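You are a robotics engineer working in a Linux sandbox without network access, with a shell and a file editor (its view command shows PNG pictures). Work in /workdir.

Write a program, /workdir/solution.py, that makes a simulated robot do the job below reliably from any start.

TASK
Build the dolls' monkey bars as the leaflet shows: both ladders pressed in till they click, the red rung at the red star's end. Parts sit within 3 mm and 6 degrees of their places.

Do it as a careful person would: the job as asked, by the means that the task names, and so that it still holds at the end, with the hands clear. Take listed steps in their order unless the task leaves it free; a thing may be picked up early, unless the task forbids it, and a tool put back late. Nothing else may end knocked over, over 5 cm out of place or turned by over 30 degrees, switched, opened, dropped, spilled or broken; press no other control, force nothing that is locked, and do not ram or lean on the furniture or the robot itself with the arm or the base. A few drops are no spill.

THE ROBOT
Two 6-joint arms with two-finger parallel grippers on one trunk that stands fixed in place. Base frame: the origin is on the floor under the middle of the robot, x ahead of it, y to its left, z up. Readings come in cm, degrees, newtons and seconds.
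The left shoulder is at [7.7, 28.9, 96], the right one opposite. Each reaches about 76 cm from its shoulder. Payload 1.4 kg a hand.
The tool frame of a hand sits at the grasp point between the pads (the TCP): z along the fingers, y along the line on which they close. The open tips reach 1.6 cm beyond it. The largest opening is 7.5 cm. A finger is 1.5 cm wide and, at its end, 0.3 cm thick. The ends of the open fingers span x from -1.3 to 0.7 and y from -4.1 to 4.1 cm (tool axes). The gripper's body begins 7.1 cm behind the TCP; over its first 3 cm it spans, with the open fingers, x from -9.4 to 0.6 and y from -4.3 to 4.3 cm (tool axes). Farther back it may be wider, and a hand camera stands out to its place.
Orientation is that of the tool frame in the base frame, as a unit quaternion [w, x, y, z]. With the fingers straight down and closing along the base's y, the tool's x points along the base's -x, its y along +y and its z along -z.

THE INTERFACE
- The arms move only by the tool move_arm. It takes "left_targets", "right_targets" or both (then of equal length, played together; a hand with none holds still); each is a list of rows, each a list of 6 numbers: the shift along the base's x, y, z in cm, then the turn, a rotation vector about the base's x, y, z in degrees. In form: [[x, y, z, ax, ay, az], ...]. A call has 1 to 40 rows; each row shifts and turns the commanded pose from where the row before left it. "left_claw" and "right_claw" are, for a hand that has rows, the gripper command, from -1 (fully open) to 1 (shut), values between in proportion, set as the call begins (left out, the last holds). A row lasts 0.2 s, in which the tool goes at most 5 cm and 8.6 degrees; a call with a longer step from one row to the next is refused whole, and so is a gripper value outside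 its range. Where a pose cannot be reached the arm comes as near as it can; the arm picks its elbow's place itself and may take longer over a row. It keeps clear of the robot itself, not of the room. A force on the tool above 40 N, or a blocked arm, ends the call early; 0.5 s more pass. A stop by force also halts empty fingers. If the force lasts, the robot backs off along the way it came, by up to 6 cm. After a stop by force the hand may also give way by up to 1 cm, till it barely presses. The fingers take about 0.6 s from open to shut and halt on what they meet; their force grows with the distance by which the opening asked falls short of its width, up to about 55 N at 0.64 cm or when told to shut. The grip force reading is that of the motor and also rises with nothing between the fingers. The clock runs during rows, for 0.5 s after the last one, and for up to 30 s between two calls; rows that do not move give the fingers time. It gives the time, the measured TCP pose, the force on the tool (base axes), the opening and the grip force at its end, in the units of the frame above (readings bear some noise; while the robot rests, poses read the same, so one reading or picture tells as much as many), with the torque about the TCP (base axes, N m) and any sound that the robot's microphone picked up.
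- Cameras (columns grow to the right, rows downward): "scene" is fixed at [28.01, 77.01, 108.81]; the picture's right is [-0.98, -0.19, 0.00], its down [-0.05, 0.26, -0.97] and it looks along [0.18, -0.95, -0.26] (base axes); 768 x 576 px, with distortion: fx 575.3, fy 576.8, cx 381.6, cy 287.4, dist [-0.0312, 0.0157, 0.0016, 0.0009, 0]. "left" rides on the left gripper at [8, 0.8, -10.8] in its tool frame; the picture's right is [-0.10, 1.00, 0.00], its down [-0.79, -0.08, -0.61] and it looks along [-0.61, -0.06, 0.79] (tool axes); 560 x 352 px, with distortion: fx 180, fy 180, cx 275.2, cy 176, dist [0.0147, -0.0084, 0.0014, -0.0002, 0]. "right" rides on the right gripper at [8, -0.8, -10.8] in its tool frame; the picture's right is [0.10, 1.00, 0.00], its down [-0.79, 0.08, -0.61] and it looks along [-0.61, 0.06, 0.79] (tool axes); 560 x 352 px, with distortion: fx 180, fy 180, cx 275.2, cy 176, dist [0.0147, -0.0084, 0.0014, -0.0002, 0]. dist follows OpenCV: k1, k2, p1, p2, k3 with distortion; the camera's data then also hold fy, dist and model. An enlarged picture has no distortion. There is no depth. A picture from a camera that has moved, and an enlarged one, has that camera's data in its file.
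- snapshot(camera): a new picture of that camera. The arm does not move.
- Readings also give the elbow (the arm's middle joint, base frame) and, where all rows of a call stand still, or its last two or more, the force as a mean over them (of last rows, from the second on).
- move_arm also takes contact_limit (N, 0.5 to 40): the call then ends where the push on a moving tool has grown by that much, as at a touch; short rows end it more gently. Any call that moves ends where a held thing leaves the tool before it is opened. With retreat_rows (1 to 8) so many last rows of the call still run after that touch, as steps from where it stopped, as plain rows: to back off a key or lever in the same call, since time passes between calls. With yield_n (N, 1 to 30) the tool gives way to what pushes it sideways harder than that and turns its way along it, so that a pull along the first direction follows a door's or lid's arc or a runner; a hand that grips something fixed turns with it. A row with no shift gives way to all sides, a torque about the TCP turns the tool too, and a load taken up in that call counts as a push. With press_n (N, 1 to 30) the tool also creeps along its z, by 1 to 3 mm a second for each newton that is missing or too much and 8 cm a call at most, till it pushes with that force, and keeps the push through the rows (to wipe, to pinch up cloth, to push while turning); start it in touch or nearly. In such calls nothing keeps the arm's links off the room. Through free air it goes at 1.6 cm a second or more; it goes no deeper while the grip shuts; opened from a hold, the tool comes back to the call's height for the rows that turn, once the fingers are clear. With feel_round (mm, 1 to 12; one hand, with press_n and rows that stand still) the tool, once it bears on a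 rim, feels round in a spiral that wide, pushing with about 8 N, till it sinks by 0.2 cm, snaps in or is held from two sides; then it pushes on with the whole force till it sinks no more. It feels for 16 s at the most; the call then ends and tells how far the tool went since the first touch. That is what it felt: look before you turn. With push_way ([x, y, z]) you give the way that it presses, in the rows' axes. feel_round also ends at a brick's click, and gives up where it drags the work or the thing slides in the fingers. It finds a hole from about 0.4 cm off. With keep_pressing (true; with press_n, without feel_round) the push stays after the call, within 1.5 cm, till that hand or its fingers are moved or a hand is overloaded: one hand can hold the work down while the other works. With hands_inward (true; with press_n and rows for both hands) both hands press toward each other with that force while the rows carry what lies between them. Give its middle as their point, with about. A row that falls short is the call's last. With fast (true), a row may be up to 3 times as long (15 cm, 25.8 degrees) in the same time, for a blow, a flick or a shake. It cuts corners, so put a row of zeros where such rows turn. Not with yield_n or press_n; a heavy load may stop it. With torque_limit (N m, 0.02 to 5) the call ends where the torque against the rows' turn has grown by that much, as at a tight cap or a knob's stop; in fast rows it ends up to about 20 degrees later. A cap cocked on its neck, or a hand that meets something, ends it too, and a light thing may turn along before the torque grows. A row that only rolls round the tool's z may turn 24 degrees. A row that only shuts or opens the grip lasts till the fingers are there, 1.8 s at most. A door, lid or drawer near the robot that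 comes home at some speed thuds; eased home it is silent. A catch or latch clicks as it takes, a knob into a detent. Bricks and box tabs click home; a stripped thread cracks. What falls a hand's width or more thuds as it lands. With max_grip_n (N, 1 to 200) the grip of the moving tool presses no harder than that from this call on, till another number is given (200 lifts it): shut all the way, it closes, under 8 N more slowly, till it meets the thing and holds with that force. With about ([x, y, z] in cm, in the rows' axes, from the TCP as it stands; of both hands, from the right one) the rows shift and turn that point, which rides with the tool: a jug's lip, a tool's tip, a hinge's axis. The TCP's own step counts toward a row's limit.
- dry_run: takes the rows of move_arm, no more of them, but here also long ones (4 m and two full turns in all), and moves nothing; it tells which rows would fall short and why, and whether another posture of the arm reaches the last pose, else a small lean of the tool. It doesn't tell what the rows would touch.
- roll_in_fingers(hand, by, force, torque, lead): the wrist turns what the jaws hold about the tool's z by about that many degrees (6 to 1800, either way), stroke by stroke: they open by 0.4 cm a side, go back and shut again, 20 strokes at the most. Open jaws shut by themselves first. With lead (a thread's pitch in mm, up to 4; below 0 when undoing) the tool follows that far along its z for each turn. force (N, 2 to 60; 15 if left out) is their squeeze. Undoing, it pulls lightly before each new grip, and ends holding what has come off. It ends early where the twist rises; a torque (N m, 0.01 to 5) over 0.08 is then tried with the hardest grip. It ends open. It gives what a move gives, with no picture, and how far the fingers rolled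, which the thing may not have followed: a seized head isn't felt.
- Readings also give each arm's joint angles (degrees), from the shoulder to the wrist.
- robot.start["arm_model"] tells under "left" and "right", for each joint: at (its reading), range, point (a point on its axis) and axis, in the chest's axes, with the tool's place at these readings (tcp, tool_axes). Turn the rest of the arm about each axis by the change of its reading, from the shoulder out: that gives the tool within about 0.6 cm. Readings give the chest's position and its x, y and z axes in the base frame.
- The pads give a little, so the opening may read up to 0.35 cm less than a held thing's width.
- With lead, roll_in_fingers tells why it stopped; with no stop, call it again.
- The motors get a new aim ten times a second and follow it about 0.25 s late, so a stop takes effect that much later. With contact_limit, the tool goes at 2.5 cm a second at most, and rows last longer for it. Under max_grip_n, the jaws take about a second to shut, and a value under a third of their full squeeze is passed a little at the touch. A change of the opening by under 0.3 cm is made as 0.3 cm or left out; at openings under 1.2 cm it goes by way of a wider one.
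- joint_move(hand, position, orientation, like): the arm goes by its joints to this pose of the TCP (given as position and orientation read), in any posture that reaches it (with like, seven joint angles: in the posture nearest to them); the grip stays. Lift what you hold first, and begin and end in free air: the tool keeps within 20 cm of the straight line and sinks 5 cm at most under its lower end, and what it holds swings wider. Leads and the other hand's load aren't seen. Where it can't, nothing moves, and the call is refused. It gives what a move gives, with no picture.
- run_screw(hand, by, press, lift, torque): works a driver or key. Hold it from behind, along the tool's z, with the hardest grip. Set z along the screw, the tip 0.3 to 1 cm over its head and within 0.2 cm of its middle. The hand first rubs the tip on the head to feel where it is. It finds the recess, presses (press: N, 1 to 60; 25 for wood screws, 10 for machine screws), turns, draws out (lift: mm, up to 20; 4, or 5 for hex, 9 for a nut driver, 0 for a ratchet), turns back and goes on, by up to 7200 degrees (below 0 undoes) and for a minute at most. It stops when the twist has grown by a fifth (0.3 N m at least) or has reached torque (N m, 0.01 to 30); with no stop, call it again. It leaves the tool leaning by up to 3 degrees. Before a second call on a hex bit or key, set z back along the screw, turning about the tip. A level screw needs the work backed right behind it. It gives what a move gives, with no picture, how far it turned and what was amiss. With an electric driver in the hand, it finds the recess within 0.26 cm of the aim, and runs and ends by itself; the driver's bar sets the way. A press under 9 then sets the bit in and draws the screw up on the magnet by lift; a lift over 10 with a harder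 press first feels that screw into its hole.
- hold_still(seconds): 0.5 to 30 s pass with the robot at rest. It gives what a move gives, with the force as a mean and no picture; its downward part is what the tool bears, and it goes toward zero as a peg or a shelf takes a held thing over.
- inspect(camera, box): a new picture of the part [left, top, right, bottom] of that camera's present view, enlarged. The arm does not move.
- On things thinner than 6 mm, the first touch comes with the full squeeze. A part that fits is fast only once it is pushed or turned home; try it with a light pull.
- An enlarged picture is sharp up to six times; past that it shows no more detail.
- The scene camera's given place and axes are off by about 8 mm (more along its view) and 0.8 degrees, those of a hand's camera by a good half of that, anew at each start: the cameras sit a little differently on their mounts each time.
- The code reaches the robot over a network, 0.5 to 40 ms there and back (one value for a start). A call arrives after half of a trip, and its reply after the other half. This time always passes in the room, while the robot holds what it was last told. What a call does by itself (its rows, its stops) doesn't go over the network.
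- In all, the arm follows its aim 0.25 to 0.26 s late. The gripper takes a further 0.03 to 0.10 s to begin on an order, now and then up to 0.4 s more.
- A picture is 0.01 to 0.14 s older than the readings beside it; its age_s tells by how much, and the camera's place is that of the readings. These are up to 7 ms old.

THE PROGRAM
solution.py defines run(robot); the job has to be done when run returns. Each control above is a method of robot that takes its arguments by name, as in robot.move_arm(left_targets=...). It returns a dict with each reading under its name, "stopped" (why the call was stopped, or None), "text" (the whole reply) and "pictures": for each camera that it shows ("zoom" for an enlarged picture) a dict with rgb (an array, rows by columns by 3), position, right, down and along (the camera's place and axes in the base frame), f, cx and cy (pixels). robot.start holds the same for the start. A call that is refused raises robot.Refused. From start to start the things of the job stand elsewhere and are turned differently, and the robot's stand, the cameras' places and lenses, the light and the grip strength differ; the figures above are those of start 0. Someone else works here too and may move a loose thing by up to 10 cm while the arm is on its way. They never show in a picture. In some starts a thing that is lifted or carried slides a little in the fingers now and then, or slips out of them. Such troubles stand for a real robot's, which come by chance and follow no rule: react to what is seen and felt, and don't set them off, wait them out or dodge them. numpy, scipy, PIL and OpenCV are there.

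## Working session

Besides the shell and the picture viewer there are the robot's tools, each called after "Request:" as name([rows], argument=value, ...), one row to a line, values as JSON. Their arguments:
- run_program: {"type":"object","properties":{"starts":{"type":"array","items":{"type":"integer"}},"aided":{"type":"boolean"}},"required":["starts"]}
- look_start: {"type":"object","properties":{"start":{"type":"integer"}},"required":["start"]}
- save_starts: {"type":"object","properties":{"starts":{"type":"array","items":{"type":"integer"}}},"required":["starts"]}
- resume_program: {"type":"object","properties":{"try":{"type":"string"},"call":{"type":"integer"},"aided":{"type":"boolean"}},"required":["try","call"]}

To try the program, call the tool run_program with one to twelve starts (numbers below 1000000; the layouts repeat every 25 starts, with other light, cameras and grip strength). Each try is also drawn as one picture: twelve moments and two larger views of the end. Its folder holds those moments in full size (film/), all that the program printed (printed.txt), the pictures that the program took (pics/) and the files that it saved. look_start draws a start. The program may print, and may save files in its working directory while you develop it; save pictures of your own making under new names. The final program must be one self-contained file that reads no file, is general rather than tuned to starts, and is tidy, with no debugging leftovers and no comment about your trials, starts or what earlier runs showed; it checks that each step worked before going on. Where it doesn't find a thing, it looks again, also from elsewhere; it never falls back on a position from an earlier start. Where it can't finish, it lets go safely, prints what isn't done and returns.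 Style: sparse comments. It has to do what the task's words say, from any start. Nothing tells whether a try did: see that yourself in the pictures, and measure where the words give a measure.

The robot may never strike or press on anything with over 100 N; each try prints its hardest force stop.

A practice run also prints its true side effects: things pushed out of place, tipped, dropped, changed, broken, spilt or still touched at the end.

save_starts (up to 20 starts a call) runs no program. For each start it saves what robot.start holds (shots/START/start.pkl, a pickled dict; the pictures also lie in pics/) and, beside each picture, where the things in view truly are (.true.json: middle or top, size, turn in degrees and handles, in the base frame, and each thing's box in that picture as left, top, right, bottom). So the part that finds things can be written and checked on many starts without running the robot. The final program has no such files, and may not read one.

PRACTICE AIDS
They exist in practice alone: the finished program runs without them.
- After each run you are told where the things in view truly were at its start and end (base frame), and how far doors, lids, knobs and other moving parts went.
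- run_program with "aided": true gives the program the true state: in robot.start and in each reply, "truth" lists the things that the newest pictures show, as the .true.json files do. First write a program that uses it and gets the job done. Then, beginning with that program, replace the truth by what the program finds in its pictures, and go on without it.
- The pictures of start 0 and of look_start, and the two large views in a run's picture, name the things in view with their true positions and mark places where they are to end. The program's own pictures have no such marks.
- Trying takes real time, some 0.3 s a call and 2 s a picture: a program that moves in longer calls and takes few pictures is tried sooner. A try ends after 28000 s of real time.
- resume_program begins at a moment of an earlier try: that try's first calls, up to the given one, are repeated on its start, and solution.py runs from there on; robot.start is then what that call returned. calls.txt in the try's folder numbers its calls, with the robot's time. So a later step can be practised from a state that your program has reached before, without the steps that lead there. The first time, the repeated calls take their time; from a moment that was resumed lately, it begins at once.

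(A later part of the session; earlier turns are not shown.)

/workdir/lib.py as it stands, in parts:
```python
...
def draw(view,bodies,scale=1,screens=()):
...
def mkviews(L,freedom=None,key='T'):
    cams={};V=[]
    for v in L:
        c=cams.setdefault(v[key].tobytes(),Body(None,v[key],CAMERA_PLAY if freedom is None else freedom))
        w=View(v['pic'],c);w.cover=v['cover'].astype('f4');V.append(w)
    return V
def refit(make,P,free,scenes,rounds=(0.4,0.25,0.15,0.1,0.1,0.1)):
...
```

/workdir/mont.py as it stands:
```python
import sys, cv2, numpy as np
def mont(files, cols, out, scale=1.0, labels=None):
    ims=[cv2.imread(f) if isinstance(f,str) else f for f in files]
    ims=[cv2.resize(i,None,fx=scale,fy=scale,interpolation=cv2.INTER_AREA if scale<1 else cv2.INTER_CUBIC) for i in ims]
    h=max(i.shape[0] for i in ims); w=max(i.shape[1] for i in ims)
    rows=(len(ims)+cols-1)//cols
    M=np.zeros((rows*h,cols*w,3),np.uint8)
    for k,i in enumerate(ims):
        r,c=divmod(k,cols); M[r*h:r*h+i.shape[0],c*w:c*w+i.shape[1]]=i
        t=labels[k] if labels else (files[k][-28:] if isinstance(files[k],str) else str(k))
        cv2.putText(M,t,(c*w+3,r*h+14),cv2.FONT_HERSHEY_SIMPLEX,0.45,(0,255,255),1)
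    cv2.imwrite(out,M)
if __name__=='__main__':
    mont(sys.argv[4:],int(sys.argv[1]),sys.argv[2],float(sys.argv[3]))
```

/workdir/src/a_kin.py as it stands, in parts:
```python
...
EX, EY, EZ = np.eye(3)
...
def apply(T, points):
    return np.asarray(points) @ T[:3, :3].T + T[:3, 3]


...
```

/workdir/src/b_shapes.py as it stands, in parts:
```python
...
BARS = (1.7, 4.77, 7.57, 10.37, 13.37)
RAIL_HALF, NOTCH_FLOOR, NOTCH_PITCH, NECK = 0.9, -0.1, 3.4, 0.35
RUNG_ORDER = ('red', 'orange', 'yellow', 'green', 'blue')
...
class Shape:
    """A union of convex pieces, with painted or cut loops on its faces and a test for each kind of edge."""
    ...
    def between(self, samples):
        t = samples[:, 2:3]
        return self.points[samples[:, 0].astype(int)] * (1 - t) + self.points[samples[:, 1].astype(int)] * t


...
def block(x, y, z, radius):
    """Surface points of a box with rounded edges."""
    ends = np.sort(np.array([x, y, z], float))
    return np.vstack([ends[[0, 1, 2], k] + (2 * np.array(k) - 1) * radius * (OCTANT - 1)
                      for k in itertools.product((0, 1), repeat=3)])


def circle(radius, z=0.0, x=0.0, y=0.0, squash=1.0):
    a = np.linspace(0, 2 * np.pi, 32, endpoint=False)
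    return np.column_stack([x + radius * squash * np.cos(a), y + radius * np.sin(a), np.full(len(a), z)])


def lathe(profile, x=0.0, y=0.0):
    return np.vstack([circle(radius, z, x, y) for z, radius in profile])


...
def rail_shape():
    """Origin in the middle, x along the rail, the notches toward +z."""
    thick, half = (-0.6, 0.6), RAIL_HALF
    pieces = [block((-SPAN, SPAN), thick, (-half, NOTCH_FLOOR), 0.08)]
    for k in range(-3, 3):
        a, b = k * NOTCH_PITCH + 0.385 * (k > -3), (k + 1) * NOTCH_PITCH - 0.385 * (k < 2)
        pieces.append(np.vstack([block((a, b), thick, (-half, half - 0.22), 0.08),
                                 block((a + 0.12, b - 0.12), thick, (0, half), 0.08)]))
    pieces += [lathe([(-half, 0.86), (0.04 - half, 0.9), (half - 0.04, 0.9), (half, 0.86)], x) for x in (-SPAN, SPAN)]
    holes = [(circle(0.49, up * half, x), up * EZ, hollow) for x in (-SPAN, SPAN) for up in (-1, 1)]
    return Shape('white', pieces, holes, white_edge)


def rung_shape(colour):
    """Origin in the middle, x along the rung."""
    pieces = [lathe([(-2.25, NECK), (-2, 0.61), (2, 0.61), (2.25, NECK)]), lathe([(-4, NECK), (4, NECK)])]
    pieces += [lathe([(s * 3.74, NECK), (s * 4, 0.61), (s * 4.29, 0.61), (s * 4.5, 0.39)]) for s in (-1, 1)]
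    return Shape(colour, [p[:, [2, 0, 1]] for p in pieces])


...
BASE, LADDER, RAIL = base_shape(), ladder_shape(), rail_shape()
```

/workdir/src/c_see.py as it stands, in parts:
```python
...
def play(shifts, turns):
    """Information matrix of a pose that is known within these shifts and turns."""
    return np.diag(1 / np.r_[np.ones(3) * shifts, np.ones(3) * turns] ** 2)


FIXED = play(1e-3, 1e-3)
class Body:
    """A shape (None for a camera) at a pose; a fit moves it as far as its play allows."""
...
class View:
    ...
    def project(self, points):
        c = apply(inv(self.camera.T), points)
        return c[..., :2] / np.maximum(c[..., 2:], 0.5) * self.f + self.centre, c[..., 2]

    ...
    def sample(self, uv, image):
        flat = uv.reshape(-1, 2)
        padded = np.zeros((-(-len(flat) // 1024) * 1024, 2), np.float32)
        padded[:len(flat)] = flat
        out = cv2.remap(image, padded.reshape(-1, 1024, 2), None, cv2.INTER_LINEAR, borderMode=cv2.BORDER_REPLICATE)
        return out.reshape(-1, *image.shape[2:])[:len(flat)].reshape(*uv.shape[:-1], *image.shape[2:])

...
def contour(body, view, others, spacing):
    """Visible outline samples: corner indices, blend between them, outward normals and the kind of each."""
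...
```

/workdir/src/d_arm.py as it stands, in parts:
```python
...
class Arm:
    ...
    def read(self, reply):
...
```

```bash
cd /workdir && grep -v 'joints allow a turn about the tool.s z of: \[[-0-9., ]*\]"\] ' runs/017_start0/printed.txt | cut -c1-190 | sed -n 1,112p
```

```text
   try ladder [66.16 28.01 74.56] 149 0 2 0.77 602
   try ladder [62.72 22.15 74.6 ] 150 0 2 0.81 594
   try rail [36.23 14.76 74.89] 152 0 1 0.98 422
   try rail [ 30.06 -11.38  74.92] 55 1 1 0.98 366
   try red rung [ 54.88 -35.09  75.68] 170 0 2 0.87 196
   try orange rung [ 57.16 -22.28  75.67] 170 0 2 0.9 176
   try yellow rung [ 53.98 -39.41  75.79] 170 1 2 0.92 222
   try green rung [ 56.39 -26.59  75.69] 170 0 2 0.84 173
   try blue rung [ 55.72 -30.95  75.6 ] 170 0 2 0.77 164
== ladder left [ 0.8  -0.    7.67] 70.00000000004171
  1 pick look ladder s0.80 n173 d [-0.04  0.12  0.06 -0.06 -0.94  0.4 ] corr [-0.01  0.02  0.05 -0.01 -0.05  0.01] cams ['0.80/173']
  2 pick look ladder s0.76 n191 d [-0.03 -0.11  0.   -0.1   0.04 -1.69] corr [-0.01 -0.02  0.   -0.01  0.   -0.02] cams ['0.76/191']
   at grasp [ 0.03  0.04 -0.04 -0.05 -0.16 -0.11]
   closed 1.1 [ 0.08  0.01 -0.06  0.03 -0.05  0.17]
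  3 lifted ladder s0.97 n93 d [-0.15  0.05 -0.12 -1.04  1.41  0.26] corr [0. 0. 0. 0. 0. 0.] cams ['0.97/93']
  4 aim ladder s0.87 n272 d [-0.07 -0.2  -0.    3.17 -0.98  0.42] corr [-0.04 -0.04  0.08 -0.17 -0.26  0.03] cams ['0.97/202', '0.86/282']
      carriers ['0.94/212'] off [-0.18  0.    3.94 -0.15 -0.56 -3.3 ]
   settle 0.6729689111839157
  5 aim ladder s0.85 n301 d [-0.01 -0.    0.08 -0.61  0.24 -0.56] corr [ 0.06 -0.07  0.1  -0.25 -0.16 -0.04] cams ['0.91/220', '0.87/325']
      carriers ['0.93/244'] off [ 0.01  0.06  2.18  0.17 -0.07  0.75]
   settle 0.8933669326317631
  6 aim ladder s0.86 n308 d [ 0.    0.08 -0.02 -1.24  0.1  -0.  ] corr [ 0.06 -0.01  0.08 -0.19 -0.09 -0.01] cams ['0.88/237', '0.93/340']
      carriers ['0.97/269'] off [ 0.04 -0.02  1.4   0.9  -0.29  0.4 ]
   settle 0.8944998803814109
   down 0.5599999999999999 [ 0.03 -0.06  0.91  0.   -0.57  0.42] [-0.9 -1.3  3.1]
   down 0.0 [-0.04 -0.07  0.85 -0.11 -0.89  0.43] [-2.8 -0.4  4.1]
  7 aim ladder s0.81 n277 d [-0.01 -0.05 -0.02  0.71  0.18 -0.19] corr [ 0.07 -0.03  0.01 -0.29  0.   -0.03] cams ['0.88/247', '0.86/353']
      carriers ['0.91/323'] off [ 0.07 -0.1   0.95 -0.42 -0.81 -0.16]
   !! None ["left joints allow a turn about the tool's z of: [140.0, -90.0]", 'heard: snap'] ["left joints allow a turn about the tool's z of", 'heard']
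   press 3 [-0.05 -0.04  0.04  0.01 -0.28 -0.21] [0.5 0.4 5.9] False cmd [-1.19  0.98 -3.81  3.74  4.41 -0.76]
  8 aim ladder s0.86 n306 d [ 0.06 -0.01 -0.01  0.21  0.44 -0.02] corr [ 0.03 -0.01 -0.01 -0.09  0.06 -0.07] cams ['0.91/268', '0.88/331']
      carriers ['0.94/293'] off [ 0.01 -0.11  0.02 -0.29  0.1  -0.36]
   press 6 [-0.07 -0.07 -0.09  0.1  -0.12 -0.35] [-1.7  2.2  8.6] False cmd [-2.21  1.73 -6.21  6.29  7.59 -1.39]
  9 aim ladder s0.89 n328 d [ 0.   -0.03 -0.02  0.78 -0.05  0.46] corr [ 0.   -0.03 -0.14 -0.03  0.2  -0.17] cams ['0.94/292', '0.91/334']
      carriers ['0.96/298'] off [ 0.   -0.14  0.02 -0.08  0.08 -1.29]
   press 9 [-0.09 -0.07 -0.24  0.18  0.01 -0.39] [-3.7  3.7 10.8] False cmd [-3.25  2.62 -8.51  8.79 10.69 -1.88]
  10 aim ladder s0.90 n320 d [ 0.   -0.01  0.02 -0.16  0.09 -0.3 ] corr [ 0.   -0.03 -0.28  0.02  0.36 -0.19] cams ['0.95/285', '0.90/333']
      carriers ['0.96/298'] off [ 0.   -0.14  0.01 -0.28  0.14 -1.06]
   press 12 [-0.11 -0.02 -0.39  0.41  0.13 -0.39] [-5.4  4.2 15.1] False cmd [ -4.38   3.54 -10.72  11.05  13.75  -2.33]
  11 aim ladder s0.88 n323 d [ 0.   -0.   -0.    0.23 -0.07  0.25] corr [-0.02  0.01 -0.43  0.24  0.48 -0.25] cams ['0.94/291', '0.89/329']
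      carriers ['0.95/297'] off [ 0.   -0.14  0.01 -0.1   0.06 -1.29]
   press 15 [-0.12  0.07 -0.53  0.74  0.16 -0.19] [-5.3  3.1 18. ] False cmd [ -5.53   4.54 -12.85  13.01  16.86  -2.8 ]
  12 aim ladder s0.85 n309 d [ 0.01  0.01 -0.02  0.03  0.17 -0.03] corr [-0.03  0.12 -0.57  0.5   0.66 -0.21] cams ['0.92/282', '0.87/319']
      carriers ['0.94/292'] off [-0.   -0.13  0.   -0.06  0.09 -1.16]
   press 18 [-0.33 -0.16 -0.66  0.92 -0.14 -0.17] [-6.8  6.1 21.3] False cmd [ -6.79   5.58 -14.9   14.8   20.33  -3.43]
  13 aim ladder s0.54 n192 d [0. 0. 0. 0. 0. 0.] corr [-0.22 -0.09 -0.69  0.62  0.72 -0.32] cams ['0.88/266', '0.58/216']
      carriers ['0.91/290'] off [-0.07 -0.1  -0.64  0.18  0.96 -0.88]
   press 21 [-0.38 -0.04 -0.97  1.2  -0.03 -0.1 ] [-7.4  6.4 24.7] False cmd [ -8.     6.73 -16.69  16.26  23.73  -3.73]
  14 aim ladder s0.48 n160 d [0. 0. 0. 0. 0. 0.] corr [ 0.   -0.05 -0.03 -0.01  0.03 -0.01] cams ['0.22/64', '0.48/190']
      carriers ['0.27/94'] off [-0.07  0.05 -1.03  0.65  0.94 -0.49]
   relaxed [-0.04 -0.13  0.08  0.19 -1.61  0.73] [-3.5  3.3  2.1]
  15 aim ladder s0.88 n329 d [ 0.04  0.02 -0.17  0.03  1.17 -0.37] corr [ 0.03 -0.06  0.08 -0.24  0.05 -0.14] cams ['0.92/289', '0.87/341']
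      carriers ['0.91/301'] off [-0.   -0.1   0.   -0.27  0.09 -0.22]
  16 placed ladder s0.87 n468 d [-0.   -0.05  0.01 -0.11  0.05  0.36] corr [0. 0. 0. 0. 0. 0.] cams ['0.94/394', '0.84/399']
== ladder left [ 0.8  -0.    7.67] 62.00000000006092
  17 pick look ladder s0.72 n148 d [-0.04 -0.08  0.06  0.01 -0.46  0.22] corr [-0.01 -0.01  0.05 -0.02 -0.04 -0.01] cams ['0.72/148']
  18 pick look ladder s0.81 n187 d [ 0.01  0.01 -0.03  0.84  1.62 -0.25] corr [ 0.   -0.   -0.03  0.03  0.06 -0.  ] cams ['0.81/187']
   at grasp [ 0.12 -0.01  0.12  0.49 -0.58 -0.08]
   closed 1.12 [ 0.22  0.01  0.2   0.71 -0.83 -0.29]
  19 lifted ladder s0.94 n87 d [ 0.18 -0.13 -0.18  0.11  1.82 -1.98] corr [0. 0. 0. 0. 0. 0.] cams ['0.94/87']
  20 aim ladder s0.92 n234 d [-0.1   0.04  0.05 -0.24 -2.23  1.13] corr [ 0.07 -0.01  0.11 -0.11 -0.26  0.17] cams ['0.95/491', '0.89/245']
      carriers ['0.95/288', '0.91/214'] off [-0.42  0.07  3.93  1.51 -1.52 -0.78]
   settle 0.6297302814995946
  21 aim ladder s0.91 n270 d [-0.01  0.03  0.01 -0.12 -0.16  0.32] corr [ 0.05  0.01  0.14 -0.01 -0.28  0.15] cams ['0.94/482', '0.91/302']
      carriers ['0.96/332', '0.89/182'] off [ 0.08 -0.03  2.15 -0.05  0.01 -0.25]
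   settle 0.38439667121546417
  22 aim ladder s0.92 n286 d [ 0.01  0.01 -0.    0.04  0.04 -0.01] corr [ 0.09  0.07  0.11 -0.15 -0.24  0.13] cams ['0.94/500', '0.88/289']
      carriers ['0.92/310', '0.90/193'] off [-0.   -0.02  1.52  0.1  -0.34  0.09]
   settle 0.4161207628776085
   down 0.5599999999999999 [ 0.03 -0.06  0.87 -0.07 -0.21 -0.17] [-2.1 -0.4  3.6]
   down 0.0 [-0.01 -0.07  0.81 -0.1  -0.47 -0.04] [-4.5  1.1  6.7]
  23 aim ladder s0.92 n267 d [-0.    0.01 -0.02 -0.07  0.17  0.15] corr [ 0.05  0.04 -0.02 -0.1  -0.16  0.09] cams ['0.94/495', '0.93/283']
      carriers ['0.97/314', '0.91/197'] off [ 0.09 -0.05  0.96  0.02 -0.38 -0.01]
   press 3 [-0.08 -0.11  0.81  0.3  -0.73 -0.12] [-4.5  0.5  9.3] False cmd [-1.72  0.64 -3.93  1.85  5.72 -0.54]
  24 aim ladder s0.92 n266 d [ 0.01  0.01  0.   -0.06  0.04  0.05] corr [-0.    0.01 -0.14 -0.    0.   -0.04] cams ['0.94/498', '0.93/285']
      carriers ['0.97/316', '0.91/201'] off [ 0.09 -0.03  0.93  0.27 -0.85  0.04]
   press 6 [-0.11 -0.11  0.71  0.39 -0.56 -0.27] [-7.7  2.  13. ] False cmd [-3.04  1.18 -5.84  2.97  9.75 -0.77]
  25 aim ladder s0.90 n265 d [-0.01  0.01  0.   -0.05 -0.08  0.08] corr [-0.03  0.   -0.24  0.08  0.16 -0.17] cams ['0.94/502', '0.92/284']
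      carriers ['0.96/315', '0.92/206'] off [ 0.09 -0.02  0.92  0.38 -0.93  0.03]
   press 9 [-0.16 -0.12  0.61  0.41 -0.51 -0.29] [-8.7  1.3 16.6] False cmd [-4.41  1.79 -7.65  4.07 13.79 -0.93]
  26 aim ladder s0.93 n269 d [ 0.01 -0.   -0.01  0.05  0.1  -0.04] corr [-0.07 -0.01 -0.32  0.14  0.29 -0.19] cams ['0.94/496', '0.94/290']
      carriers ['0.96/315', '0.92/202'] off [ 0.08 -0.02  0.92  0.29 -0.91 -0.  ]
   press 12 [-0.18 -0.11  0.47  0.79  0.19 -0.3 ] [-10.8   4.   18.9] False cmd [-5.86  2.41 -9.3   4.77 17.15 -0.99]
  27 aim ladder s0.94 n275 d [ 0.    0.01  0.01 -0.03 -0.09  0.08] corr [-0.15  0.03 -0.48  0.32  0.51 -0.21] cams ['0.95/504', '0.94/292']
      carriers ['0.97/317', '0.92/204'] off [ 0.08 -0.02  0.93  0.56 -0.52  0.  ]
   press 15 [-0.27 -0.05  0.34  0.67  0.09 -0.24] [-10.8   1.4  23.1] False cmd [ -7.29   3.01 -10.9    5.67  20.84  -1.09]
  28 aim ladder s0.91 n272 d [ 0.01  0.01 -0.02  0.01  0.16  0.1 ] corr [-0.22  0.07 -0.59  0.4   0.72 -0.23] cams ['0.94/501', '0.93/292']
      carriers ['0.97/314', '0.93/207'] off [ 0.07 -0.02  0.91  0.45 -0.67  0.02]
   press 18 [-0.41  0.06 -0.26  0.84  0.52 -0.26] [-11.3   1.1  24.5] False cmd [ -8.68   3.55 -11.92   6.33  24.07  -1.07]
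  29 aim ladder s0.58 n167 d [0. 0. 0. 0. 0. 0.] corr [-0.17 -0.11 -0.07 -0.1   0.13 -0.14] cams ['0.23/123', '0.62/204']
      carriers ['0.34/119', '0.19/41'] off [ 0.22  0.31 -0.36  0.87 -0.97  0.16]
   !! None ["left joints allow a turn about the tool's z of: [140.0, -100.0]", 'heard: snap'] ["left joints allow a turn about the tool's z of", 'heard']
   press 21 [-0.39  0.16 -1.28  0.43  1.09  0.07] [-11.4   2.   25.2] False cmd [-10.17   4.05 -12.47   7.36  26.88  -1.51]
  30 aim ladder s0.57 n145 d [0. 0. 0. 0. 0. 0.] corr [-0.14 -0.15 -0.04 -0.17  0.02 -0.08] cams ['0.19/106', '0.66/257']
      carriers ['0.39/181', '0.17/37'] off [ 0.18  0.41 -1.3   0.73  0.03  0.37]
   relaxed [ 0.08  0.08 -0.07 -0.36 -0.97  0.62] [-3.1  0.5  4.8]
  31 aim ladder s0.87 n266 d [-0.07  0.05 -0.15 -0.08  0.96  0.34] corr [ 0.1   0.15 -0.01 -0.11 -0.21  0.14] cams ['0.95/501', '0.89/299']
      carriers ['0.99/337', '0.89/197'] off [0.02 0.02 0.05 0.27 0.15 0.42]
  32 placed ladder s0.88 n414 d [0.   0.   0.05 0.11 0.19 0.34] corr [0. 0. 0. 0. 0. 0.] cams ['0.94/503', '0.90/328']
== rail right [-1.7   0.74  1.48] 48.00000000010319
  33 pick look rail s0.97 n406 d [ 0.01  0.11 -0.    1.02  0.01  0.64] corr [0.   0.02 0.01 0.03 0.   0.01] cams ['0.97/406']
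  34 pick look rail s0.96 n410 d [ 0.    0.01 -0.01 -0.25  0.13  0.  ] corr [ 0.    0.   -0.01 -0.01  0.    0.  ] cams ['0.96/410']
   at grasp [ 0.09  0.04  0.01  0.21 -0.3   0.01]
   closed 2.49 [ 0.07  0.08  0.02  0.2  -0.36  0.  ]
  35 lifted rail s0.99 n384 d [ 0.07 -0.02 -0.06 -0.09  0.26  0.13] corr [0. 0. 0. 0. 0. 0.] cams ['0.99/384']
  36 aim rail s0.91 n1226 d [-0.05  0.    0.07  0.22  1.41  0.29] corr [ 0.06  0.04  0.13  0.13 -0.09 -0.04] cams ['0.93/1236', '0.91/1318']
      carriers ['0.00/0', '0.90/663', '0.96/665'] off [-0.05 -0.04  4.8   0.19  1.47 -0.7 ]
   settle 2.8418302505842807
  37 aim rail s0.91 n1471 d [-0.04 -0.02  0.04  0.24 -1.23  0.09] corr [ 0.03  0.07  0.11  0.09 -0.12  0.08] cams ['0.93/1418', '0.92/1420']
      carriers ['0.00/0', '0.91/672', '0.98/695'] off [ 0.18  0.1   3.37  0.31 -1.85 -0.33]
   settle 1.2222063922423445
  38 aim rail s0.89 n1510 d [ 0.03  0.02 -0.05 -0.17  0.44 -0.15] corr [ 0.02  0.07  0.11  0.05 -0.08  0.02] cams ['0.93/1432', '0.90/1415']
```

View /workdir/runs/017_start0/film.png

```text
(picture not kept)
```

```bash
cd /workdir && grep -v 'joints allow a turn about the tool.s z of: \[[-0-9., ]*\]"\] ' runs/017_start0/printed.txt | sed 's/ corr \[[^]]*\]//; s/00000000*[0-9]*//; s/  */ /g' | cut -c1-150 | sed -n 113,190p; cd runs/017_start0; python3 ../../mont.py 3 ../../v/a.png 1 look038_[0-2].jpg look038_[3-5].jpg look050_0.jpg look051_0.jpg look055_0.jpg look055_1.jpg look085_0.jpg look085_1.jpg
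```

```text
 carriers ['0.00/0', '0.90/652', '0.99/685'] off [-0.05 -0.02 2.18 0.17 0.72 0.21]
 settle 0.9993481797540208
 down 1.5 [-0.02 -0.09 1.47 0.13 -0.13 -0.26] [ 7.8 4.6 -0.2]
 down 1.0 [-0.01 -0.01 1.18 -0.06 -0.19 0.01] [-0.9 -0.2 1.2]
 down 0.5 [-0.01 -0.02 0.64 -0.04 -0.28 0.05] [-0.2 -0.4 1.5]
 down 0.0 [ 0.06 -0.02 0.01 -0.16 -0.36 -0.33] [0.7 1.7 3.1]
 39 aim rail s0.94 n1443 d [ 0.02 0.01 -0.06 -0.2 0.93 -0.05] cams ['0.95/1301', '0.94/1270']
 carriers ['0.00/0', '0.93/582', '0.98/546'] off [ 0.05 0.01 0.04 0.05 0.58 -0.02]
 40 placed rail s0.94 n703 d [0.06 0.02 0.02 0.02 0.68 0.03] cams ['0.93/558', '0.92/547']
== rail left [5.1 0.59 1.61] 36.
 41 pick look rail s0.93 n373 d [ 0.04 -0.13 -0.11 -0.62 0.12 -0.2 ] cams ['0.93/373']
 42 pick look rail s0.68 n277 d [-0.04 -0.02 -0.03 -0.06 -0.06 -0.09] cams ['0.68/277']
 at grasp [ 0.06 -0.04 -0.1 -0.1 -0.69 -0.06]
 closed 2.49 [ 0.07 -0.04 -0.1 -0.06 -0.76 -0.05]
 43 lifted rail s0.97 n372 d [ 0.02 0.02 -0.07 0.47 0.78 -0.11] cams ['0.97/372']
 44 aim rail s0.92 n1324 d [-0.02 -0.02 0.02 -0.01 1.61 0.19] cams ['0.92/1690', '0.96/1395']
 carriers ['0.97/177', '0.95/815', '0.95/769'] off [0.12 0.11 4.63 0.57 2.06 0.16]
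 settle 1.0618573651908056
 45 aim rail s0.92 n1586 d [ 0.03 0. -0.02 -0.12 -0.68 -0.2 ] cams ['0.91/1743', '0.95/1541']
 carriers ['0.97/138', '0.94/790', '0.93/770'] off [-0.04 -0.09 3.09 0.37 -1. -0.12]
 settle 0.9557851847928364
 46 aim rail s0.94 n1653 d [-0.01 0.02 0.01 0.1 0.16 0.1 ] cams ['0.92/1700', '0.96/1567']
 carriers ['0.97/153', '0.94/722', '0.93/739'] off [ 0.1 0.11 2.23 -0.13 0.32 -0.07]
 settle 0.7321429712810031
 down 1.5 [ 0.01 -0.04 1.73 -0.14 -0.33 0.03] [ 3.7 -2.1 0.1]
 down 1.0 [-0.04 0.04 0.77 0.2 0.06 0.1 ] [-0.6 0.4 0.3]
 down 0.5 [-0.03 0.04 0.39 0.14 0.08 0.16] [ 1.2 -0.9 1.1]
 down 0.0 [-0.01 0. 0.03 -0.03 0.03 0.1 ] [ 0.7 -0.8 1.8]
 47 aim rail s0.97 n1554 d [-0. 0.01 0. 0.02 -0.34 0.03] cams ['0.95/1421', '0.97/1362']
 carriers ['0.95/135', '0.96/504', '0.97/590'] off [ 0.01 0.02 0. -0. -0.38 0.11]
 48 placed rail s0.97 n732 d [ 0.08 -0. -0. -0.06 -0.29 -0.06] cams ['0.95/1072', '0.98/859']
== red rung right [ 0.73 -0.01 0.9 ] 47.00090340040284
 49 pick look red rung s0.86 n124 d [-0.02 -0.24 0.09 0.12 -0.09 0.24] cams ['0.86/124']
 50 pick look red rung s0.84 n114 d [ 0.01 -0.02 0.03 -0.08 -0.23 0.02] cams ['0.84/114']
 at grasp [-0.22 -0. -0.35 -0.26 0.47 0.22]
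 closed 1.12 [-0.27 0.04 -0.3 -0.27 0.62 0.28]
 51 lifted red rung s0.94 n84 d [-0.4 -0.02 -0.1 -0.13 -0.6 -0.12] cams ['0.94/84']
 52 aim red rung s0.86 n177 d [-0.16 -0.05 0.23 -0.6 -0.35 2.18] cams ['0.93/670', '0.92/726']
 carriers ['0.00/0', '0.94/157', '0.89/105', '0.96/471', '0.92/486'] off [ 0.06 -0.03 3.93 1.94 -0.02 -0.56]
 settle 1.8436947266875474
 53 aim red rung s0.83 n191 d [-0.01 0.04 0.02 -0.21 0.03 -0.36] cams ['0.93/611', '0.88/681']
 carriers ['0.00/0', '0.87/142', '0.96/151', '0.94/271', '0.92/537'] off [-0.09 -0.02 1.72 -0.04 -0.01 -0.13]
 settle 0.7809854536764459
 54 aim red rung s0.88 n201 d [ 0.02 0.03 -0.02 -0.13 0.06 -0.47] cams ['0.94/610', '0.89/672']
 carriers ['0.00/0', '0.89/141', '0.96/160', '0.91/245', '0.92/535'] off [-0.07 0.03 1.43 -0.06 -0. 0.37]
 settle 0.6500637025009938
 down 0.5 [-0.05 0.02 0.07 0.11 0.07 -0.23] [0.2 0.5 0.1]
 down 0.0 [ 0.05 -0.02 0.02 0.03 -0.18 -0.31] [0.6 1.2 1.1]
 55 aim red rung s0.87 n141 d [ 0.02 0.01 -0.01 0.06 0.12 -0.3 ] cams ['0.97/511', '0.90/590']
 carriers ['0.00/0', '0.89/126', '0.96/196', '0.92/174', '0.96/464'] off [ 0.08 -0.02 0.01 -0.38 -0.22 0.17]
 56 placed red rung s0.90 n196 d [ 0.08 0.03 -0.01 -0.38 -0.02 0.18] cams ['0.94/750', '0.92/783']
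== orange rung right [0.73 0. 0.9 ] 47.00008073539148
 57 pick look orange rung s0.92 n132 d [-0.03 -0.14 0.05 0.01 0.1 0. ] cams ['0.92/132']
 58 pick look orange rung s0.85 n113 d [ 0.02 -0. 0.04 -0.01 -0.17 0.1 ] cams ['0.85/113']
 at grasp [-0.02 -0.02 -0.14 -0.23 -0.12 0.13]
 closed 1.1 [ 0.03 -0.02 -0.12 -0.5 -0.34 -0.08]
 59 lifted orange rung s0.99 n90 d [-0. -0.02 -0. -0.08 0.09 -0.12] cams ['0.99/90']
 60 aim orange rung s0.81 n159 d [-0.12 -0.1 0.21 1.3 -0.15 1.23] cams ['0.93/780', '0.89/533']
 carriers ['0.00/0', '0.93/122', '0.94/84', '0.93/446', '0.93/502'] off [-0.04 -0.08 4.07 -0.41 0.11 -2.03]
 settle 3.3289932224472993
 61 aim orange rung s0.82 n181 d [ 0.02 0.07 -0.03 -0.87 -0. -0.54] cams ['0.93/600', '0.87/532']
 carriers ['0.00/0', '0.91/110', '0.90/100', '0.91/243', '0.93/498'] off [-0.29 -0.02 1.61 0.44 0.25 1.07]
 settle 0.697831598444501
 62 aim orange rung s0.88 n195 d [ 0.01 0.03 -0.01 -0.63 0.06 -0.08] cams ['0.94/597', '0.89/552']
 carriers ['0.00/0', '0.91/110', '0.89/90', '0.89/238', '0.95/516'] off [-0.01 -0. 1.31 0.79 0.09 0.6 ]
 settle 0.791120035030671
 down 0.5 [-0.16 0.04 0.17 0.05 0.11 0.14] [-2.6 -3. 0.4]
 down 0.0 [ 0.13 -0. 0.07 0.23 -0.22 -0.28] [-0.8 0.5 0.5]
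 63 aim orange rung s0.84 n107 d [-0. 0.02 0.01 -0.29 -0.01 0.03] cams ['0.97/509', '0.88/487']
 carriers ['0.00/0', '0.86/107', '0.94/78', '0.94/218', '0.96/486'] off [ 0.1 -0.01 0.07 0.39 -0.16 -0.1 ]
 64 placed orange rung s0.90 n157 d [ 0.08 -0.02 -0.01 0.39 0.04 -0.07] cams ['0.95/878', '0.90/695']
== yellow rung right [0.67 0.01 0.95] 42.00173277836755
 65 pick look yellow rung s0.89 n130 d [ 0.03 -0.44 0.05 -0.01 -0.06 0.61] cams ['0.89/130']
 66 pick look yellow rung s0.89 n123 d [ 0.04 -0.03 0.04 -0.15 -0.33 0.05] cams ['0.89/123']
 at grasp [ 0.09 0.13 -0.06 -0.37 -0.35 0.44]
 closed 1.08 [ 0.1 0.12 -0.07 -0.38 -0.36 0.39]
 67 lifted yellow rung s0.97 n83 d [ 0.05 -0.02 -0.1 0. 0.26 -0.01] cams ['0.97/83']
 68 aim yellow rung s0.78 n159 d [-0.11 0.01 0.19 -0.1 -0.2 0.06] cams ['0.93/772', '0.92/609']
```

View /workdir/v/a.png

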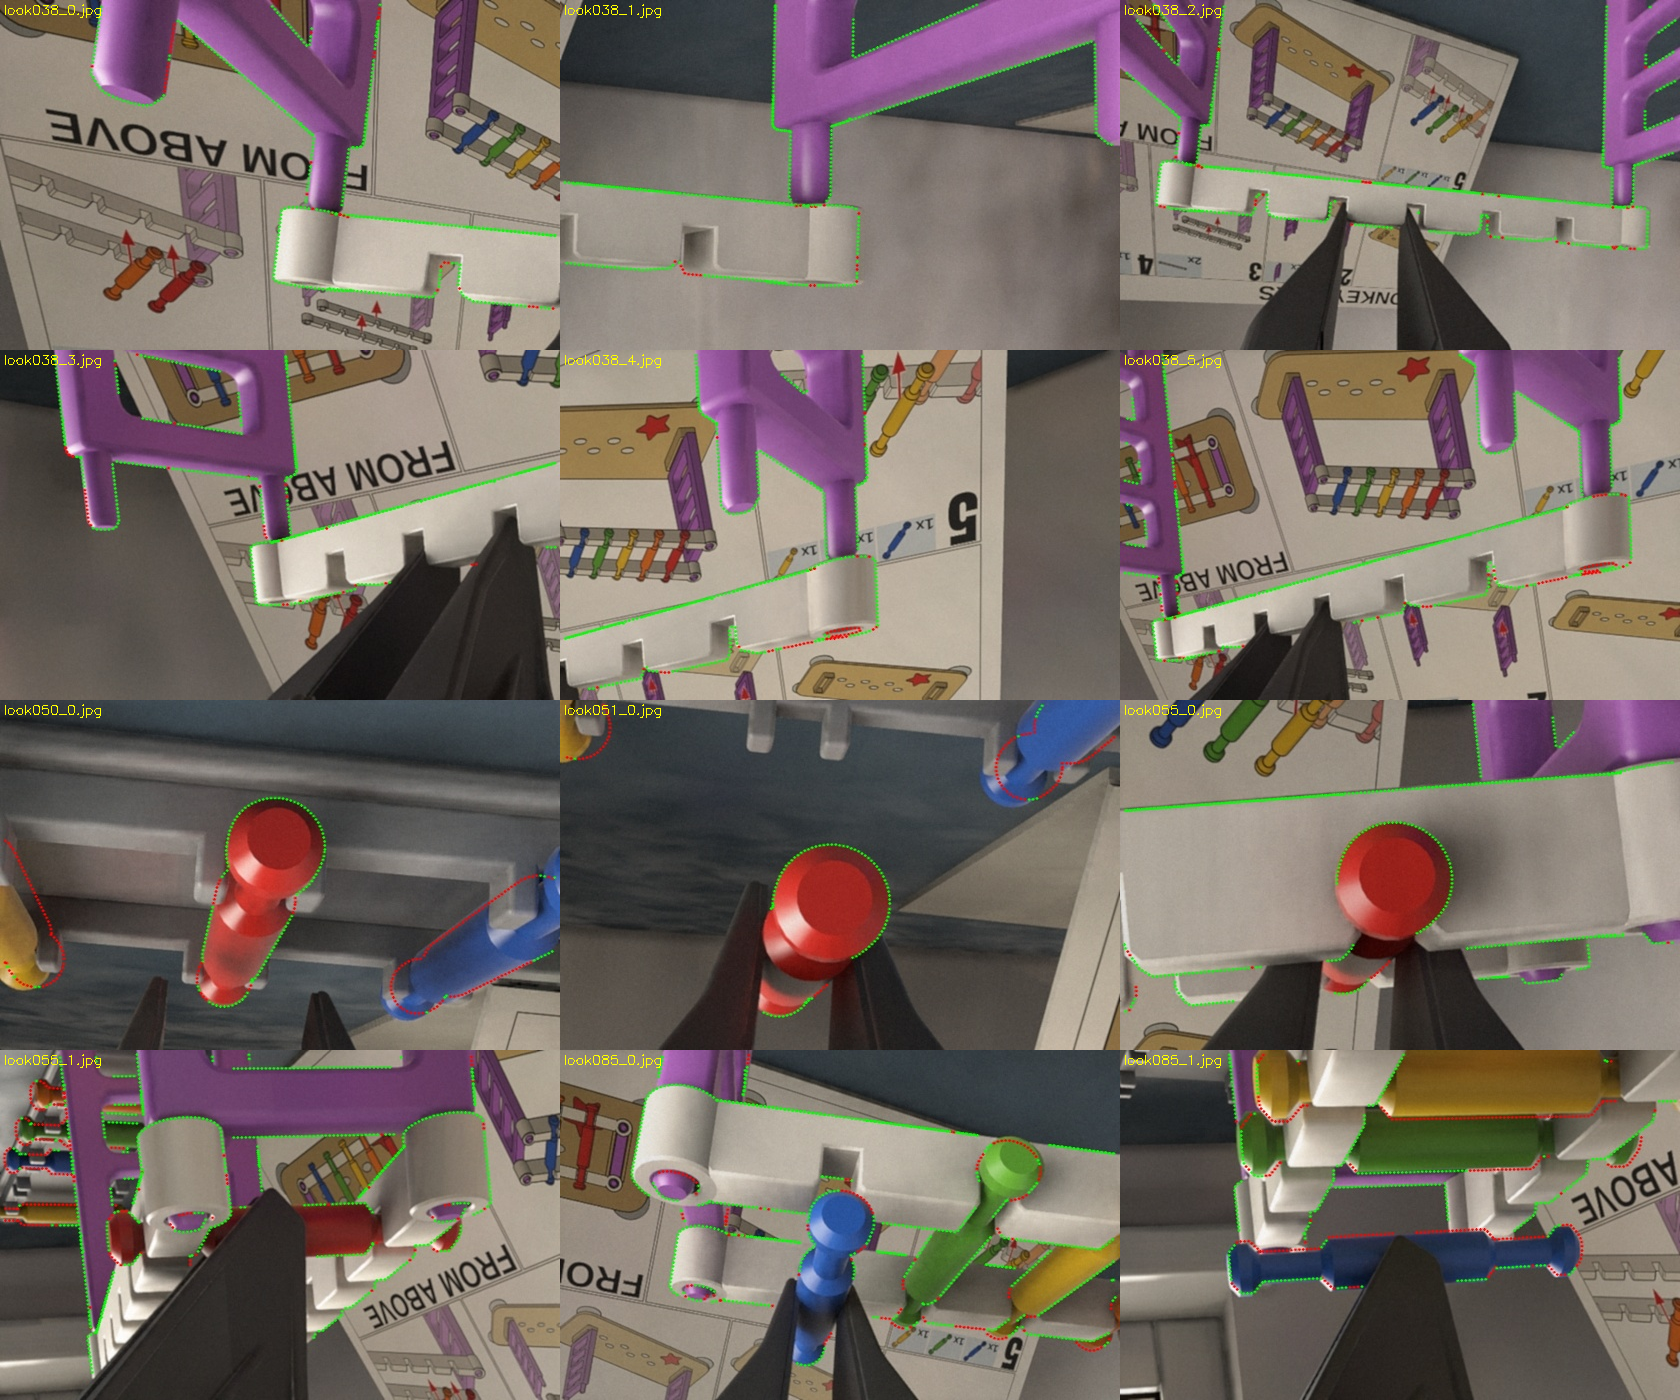

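```bash
cd /workdir && cat >> lib.py <<'EOF'
def load_look(f):
    d=pickle.load(open(f,'rb'));V=mkviews(d['views'])
    B=[]
    for n,T in d['bodies']:
        b=Body({'base':BASE,'ladder':LADDER,'rail':RAIL}.get(n) or rung_shape(n.split()[0]),T,FIXED if n=='base' else play(.3,2));b.name=n;B.append(b)
    return B,V
EOF
cat > t2.py <<'EOF'
exec(open('lib.py').read())
R='runs/017_start0/look%03d.pkl'
def near(B,c=(57,0)): return [b for b in B if abs(b.T[0,3]-c[0])<5 and abs(b.T[1,3]-c[1])<12]
def mkrung(col):
  def make(rb,b1,b2,nk,k1,k2,k3,rk,re,L):
    pieces = [lathe([(-b2, nk), (-b1, rb), (b1, rb), (b2, nk)]), lathe([(-4, nk), (4, nk)])]
    pieces += [lathe([(s * k1, nk), (s * k2, rk), (s * k3, rk), (s * L, re)]) for s in (-1, 1)]
    return Shape(col, [p[:, [2, 0, 1]] for p in pieces])
  return make
P=dict(rb=.57,b1=2.,b2=2.25,nk=.34,k1=3.76,k2=4.,k3=4.29,rk=.6,re=.39,L=4.5)
for col,ns in(('blue',(84,85,86,88)),('green',(76,77,78,80)),('orange',(60,61,62,64))):
    sc=[]
    for n in ns:
        B,V=load_look(R%n);B=near(B);me=[b for b in B if b.name.startswith(col)];sc.append((me,[b for b in B if b.name in('rail','ladder')],V))
    refit(mkrung(col),P,list(P),sc,(.25,.1,.1))
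def mkrail(th,half,floor,nw,ch,cw,rb,rh,r,S,pitch):
    thick=(-th,th)
    pieces = [block((-S, S), thick, (-half, floor), r)]
    for k in range(-3, 3):
        a, b = k * pitch + nw * (k > -3), (k + 1) * pitch - nw * (k < 2)
        pieces.append(np.vstack([block((a, b), thick, (-half, half - ch), r), block((a + cw, b - cw), thick, (0, half), r)]))
    pieces += [lathe([(-half, rb-.04), (0.04 - half, rb), (half - 0.04, rb), (half, rb-.04)], x) for x in (-S, S)]
    holes = [(circle(rh, up * half, x), up * EZ, hollow) for x in (-S, S) for up in (-1, 1)]
    return Shape('white', pieces, holes, white_edge)
P=dict(th=.6,half=.9,floor=-.1,nw=.385,ch=.22,cw=.12,rb=.9,rh=.49,r=.08,S=10.2,pitch=3.4)
sc=[]
for n in(33,36,41,44,47,53,85):
    B,V=load_look(R%n);me=[b for b in B if b.name=='rail'];sc.append((me,[b for b in near(B) if b.name!='rail'],V))
refit(mkrail,P,[k for k in P if k not in('S',)],sc,(.15,.1,.1))
EOF
python3 t2.py | cut -c1-200
```

```text
0.25 rb=0.590 b1=1.975 b2=2.216 nk=0.321 k1=3.763 k2=3.987 k3=4.244 rk=0.600 re=0.404 L=4.461 share [0.67 0.53 0.53 0.52]
0.1 rb=0.593 b1=1.985 b2=2.204 nk=0.320 k1=3.749 k2=3.980 k3=4.244 rk=0.601 re=0.412 L=4.452 share [0.77 0.6  0.61 0.53]
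0.1 rb=0.593 b1=1.991 b2=2.195 nk=0.319 k1=3.745 k2=3.977 k3=4.250 rk=0.602 re=0.416 L=4.447 share [0.79 0.64 0.64 0.54]
sd [0.007, 0.03, 0.048, 0.005, 0.039, 0.041, 0.032, 0.01, 0.029, 0.019]
0.25 rb=0.600 b1=2.009 b2=2.250 nk=0.343 k1=3.760 k2=3.987 k3=4.292 rk=0.613 re=0.388 L=4.501 share [0.87 0.84 0.88 0.78]
0.1 rb=0.605 b1=2.012 b2=2.250 nk=0.341 k1=3.760 k2=3.991 k3=4.294 rk=0.616 re=0.387 L=4.503 share [0.93 0.9  0.89 0.93]
0.1 rb=0.606 b1=2.015 b2=2.250 nk=0.341 k1=3.760 k2=3.991 k3=4.293 rk=0.617 re=0.383 L=4.507 share [0.93 0.9  0.9  0.93]
sd [0.007, 0.026, 0.3, 0.007, 0.3, 0.03, 0.024, 0.006, 0.218, 0.193]
0.25 rb=0.589 b1=1.971 b2=2.252 nk=0.335 k1=3.778 k2=4.036 k3=4.301 rk=0.615 re=0.359 L=4.494 share [0.79 0.78 0.84 0.69]
0.1 rb=0.597 b1=1.974 b2=2.254 nk=0.332 k1=3.771 k2=4.037 k3=4.300 rk=0.619 re=0.376 L=4.485 share [0.88 0.84 0.88 0.67]
0.1 rb=0.601 b1=1.981 b2=2.252 nk=0.331 k1=3.764 k2=4.038 k3=4.301 rk=0.620 re=0.387 L=4.481 share [0.87 0.85 0.91 0.7 ]
sd [0.006, 0.03, 0.033, 0.005, 0.029, 0.03, 0.025, 0.006, 0.042, 0.017]
0.15 th=0.586 half=0.891 floor=-0.106 nw=0.395 ch=0.212 cw=0.110 rb=0.910 rh=0.506 r=0.038 pitch=3.402 share [0.97 0.   0.91 0.   0.   0.93 0.96 0.93 0.93 0.97 0.92 0.94 0.89 0.97]
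0.1 th=0.582 half=0.888 floor=-0.116 nw=0.401 ch=0.196 cw=0.103 rb=0.915 rh=0.513 r=0.021 pitch=3.403 share [0.96 0.   0.92 0.   0.   0.92 0.97 0.94 0.96 0.97 0.95 0.96 0.92 0.97]
0.1 th=0.579 half=0.886 floor=-0.120 nw=0.405 ch=0.186 cw=0.100 rb=0.918 rh=0.515 r=0.013 pitch=3.403 share [0.96 0.   0.91 0.   0.   0.92 0.97 0.95 0.96 0.98 0.95 0.97 0.93 0.98]
sd [0.013, 0.003, 0.013, 0.007, 0.033, 0.015, 0.005, 0.013, 0.021, 0.004]
```

```bash
cd /workdir && sed -i 's/NOTCH_FLOOR, NOTCH_PITCH, NECK = 0.9, -0.1, 3.4, 0.35/NOTCH_FLOOR, NOTCH_PITCH, NECK = 0.9, -0.1, 3.4, 0.33/; s/lathe(\[(-2.25, NECK), (-2, 0.61), (2, 0.61), (2.25, NECK)\])/lathe([(-2.25, NECK), (-2, 0.6), (2, 0.6), (2.25, NECK)])/' src/b_shapes.py && python3 - <<'EOF'
s=open('/workdir/src/b_shapes.py').read()
s=s.replace("thick, half = (-0.6, 0.6), RAIL_HALF","thick, half = (-0.59, 0.59), RAIL_HALF").replace("0.385","0.4").replace("(-half, NOTCH_FLOOR), 0.08)","(-half, NOTCH_FLOOR), 0.05)").replace("(-half, half - 0.22), 0.08)","(-half, half - 0.2), 0.05)").replace("(a + 0.12, b - 0.12), thick, (0, half), 0.08)","(a + 0.11, b - 0.11), thick, (0, half), 0.05)").replace("circle(0.49, up","circle(0.51, up").replace("[(-half, 0.86), (0.04 - half, 0.9), (half - 0.04, 0.9), (half, 0.86)]","[(-half, 0.86), (0.05 - half, 0.91), (half - 0.05, 0.91), (half, 0.86)]")
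open('/workdir/src/b_shapes.py','w').write(s)
EOF
cat > t2.py <<'EOF'
exec(open('lib.py').read())
R='runs/017_start0/look%03d.pkl'
import collections
D=collections.defaultdict(list)
for n in list(range(49,89))+[1,2,4,5,17,18,20,40]:
    B,V=load_look(R%n)
    for b in B:
        if b.name=='rail' or (n>48)!=('rung' in b.name): continue
        for v in V:
            s=contour(b,v,[o for o in B if o is not b],4.)
            s=s[s[:,5]==0]
            if len(s)<3: continue
            at,dep=v.project(apply(b.T,b.shape.between(s)))
            if v.f/dep.mean()<15 or b.T[1,3]<-15: continue
            c=v.sample(at-3.5*s[:,3:5],v.rgb);D[b.name].append(cv2.cvtColor(c.reshape(-1,1,3),cv2.COLOR_RGB2HSV).reshape(-1,3))
for k,x in D.items():
    x=np.vstack(x);x[:,0]=(x[:,0]+20)%360-20;print(k,len(x),*np.percentile(x,[5,15,30,50,85,95],axis=0).T)
B,V=load_look(R%85);b=[b for b in B if 'blue' in b.name][0]
im=draw(V[1],[b],2);cv2.imwrite('v/a.png',im[330:620])
EOF
python3 t2.py | cut -c1-200
```

```text
red rung 2864 [1.04 2.78 3.3  3.79 5.97 9.26] [0.31 0.58 0.66 0.72 0.77 0.8 ] [0.33 0.38 0.43 0.51 0.66 0.85]
orange rung 2652 [19.53 21.19 22.23 23.49 26.01 28.6 ] [0.34 0.58 0.69 0.76 0.82 0.85] [0.4  0.47 0.53 0.61 0.8  0.91]
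yellow rung 2770 [35.73 38.39 40.64 42.22 45.09 48.61] [0.29 0.56 0.65 0.71 0.79 0.82] [0.41 0.48 0.54 0.61 0.84 0.94]
green rung 1843 [78.75 86.09 90.24 92.53 94.55 95.42] [0.23 0.42 0.51 0.57 0.64 0.67] [0.31 0.34 0.4  0.46 0.67 0.81]
blue rung 1055 [218.5  219.57 220.53 221.89 227.51 235.4 ] [0.23 0.35 0.43 0.55 0.66 0.7 ] [0.26 0.29 0.33 0.37 0.62 0.8 ]
ladder 2664 [289.98 293.92 295.92 298.09 307.02 312.2 ] [0.25 0.36 0.4  0.42 0.45 0.47] [0.24 0.31 0.38 0.45 0.59 0.67]
```

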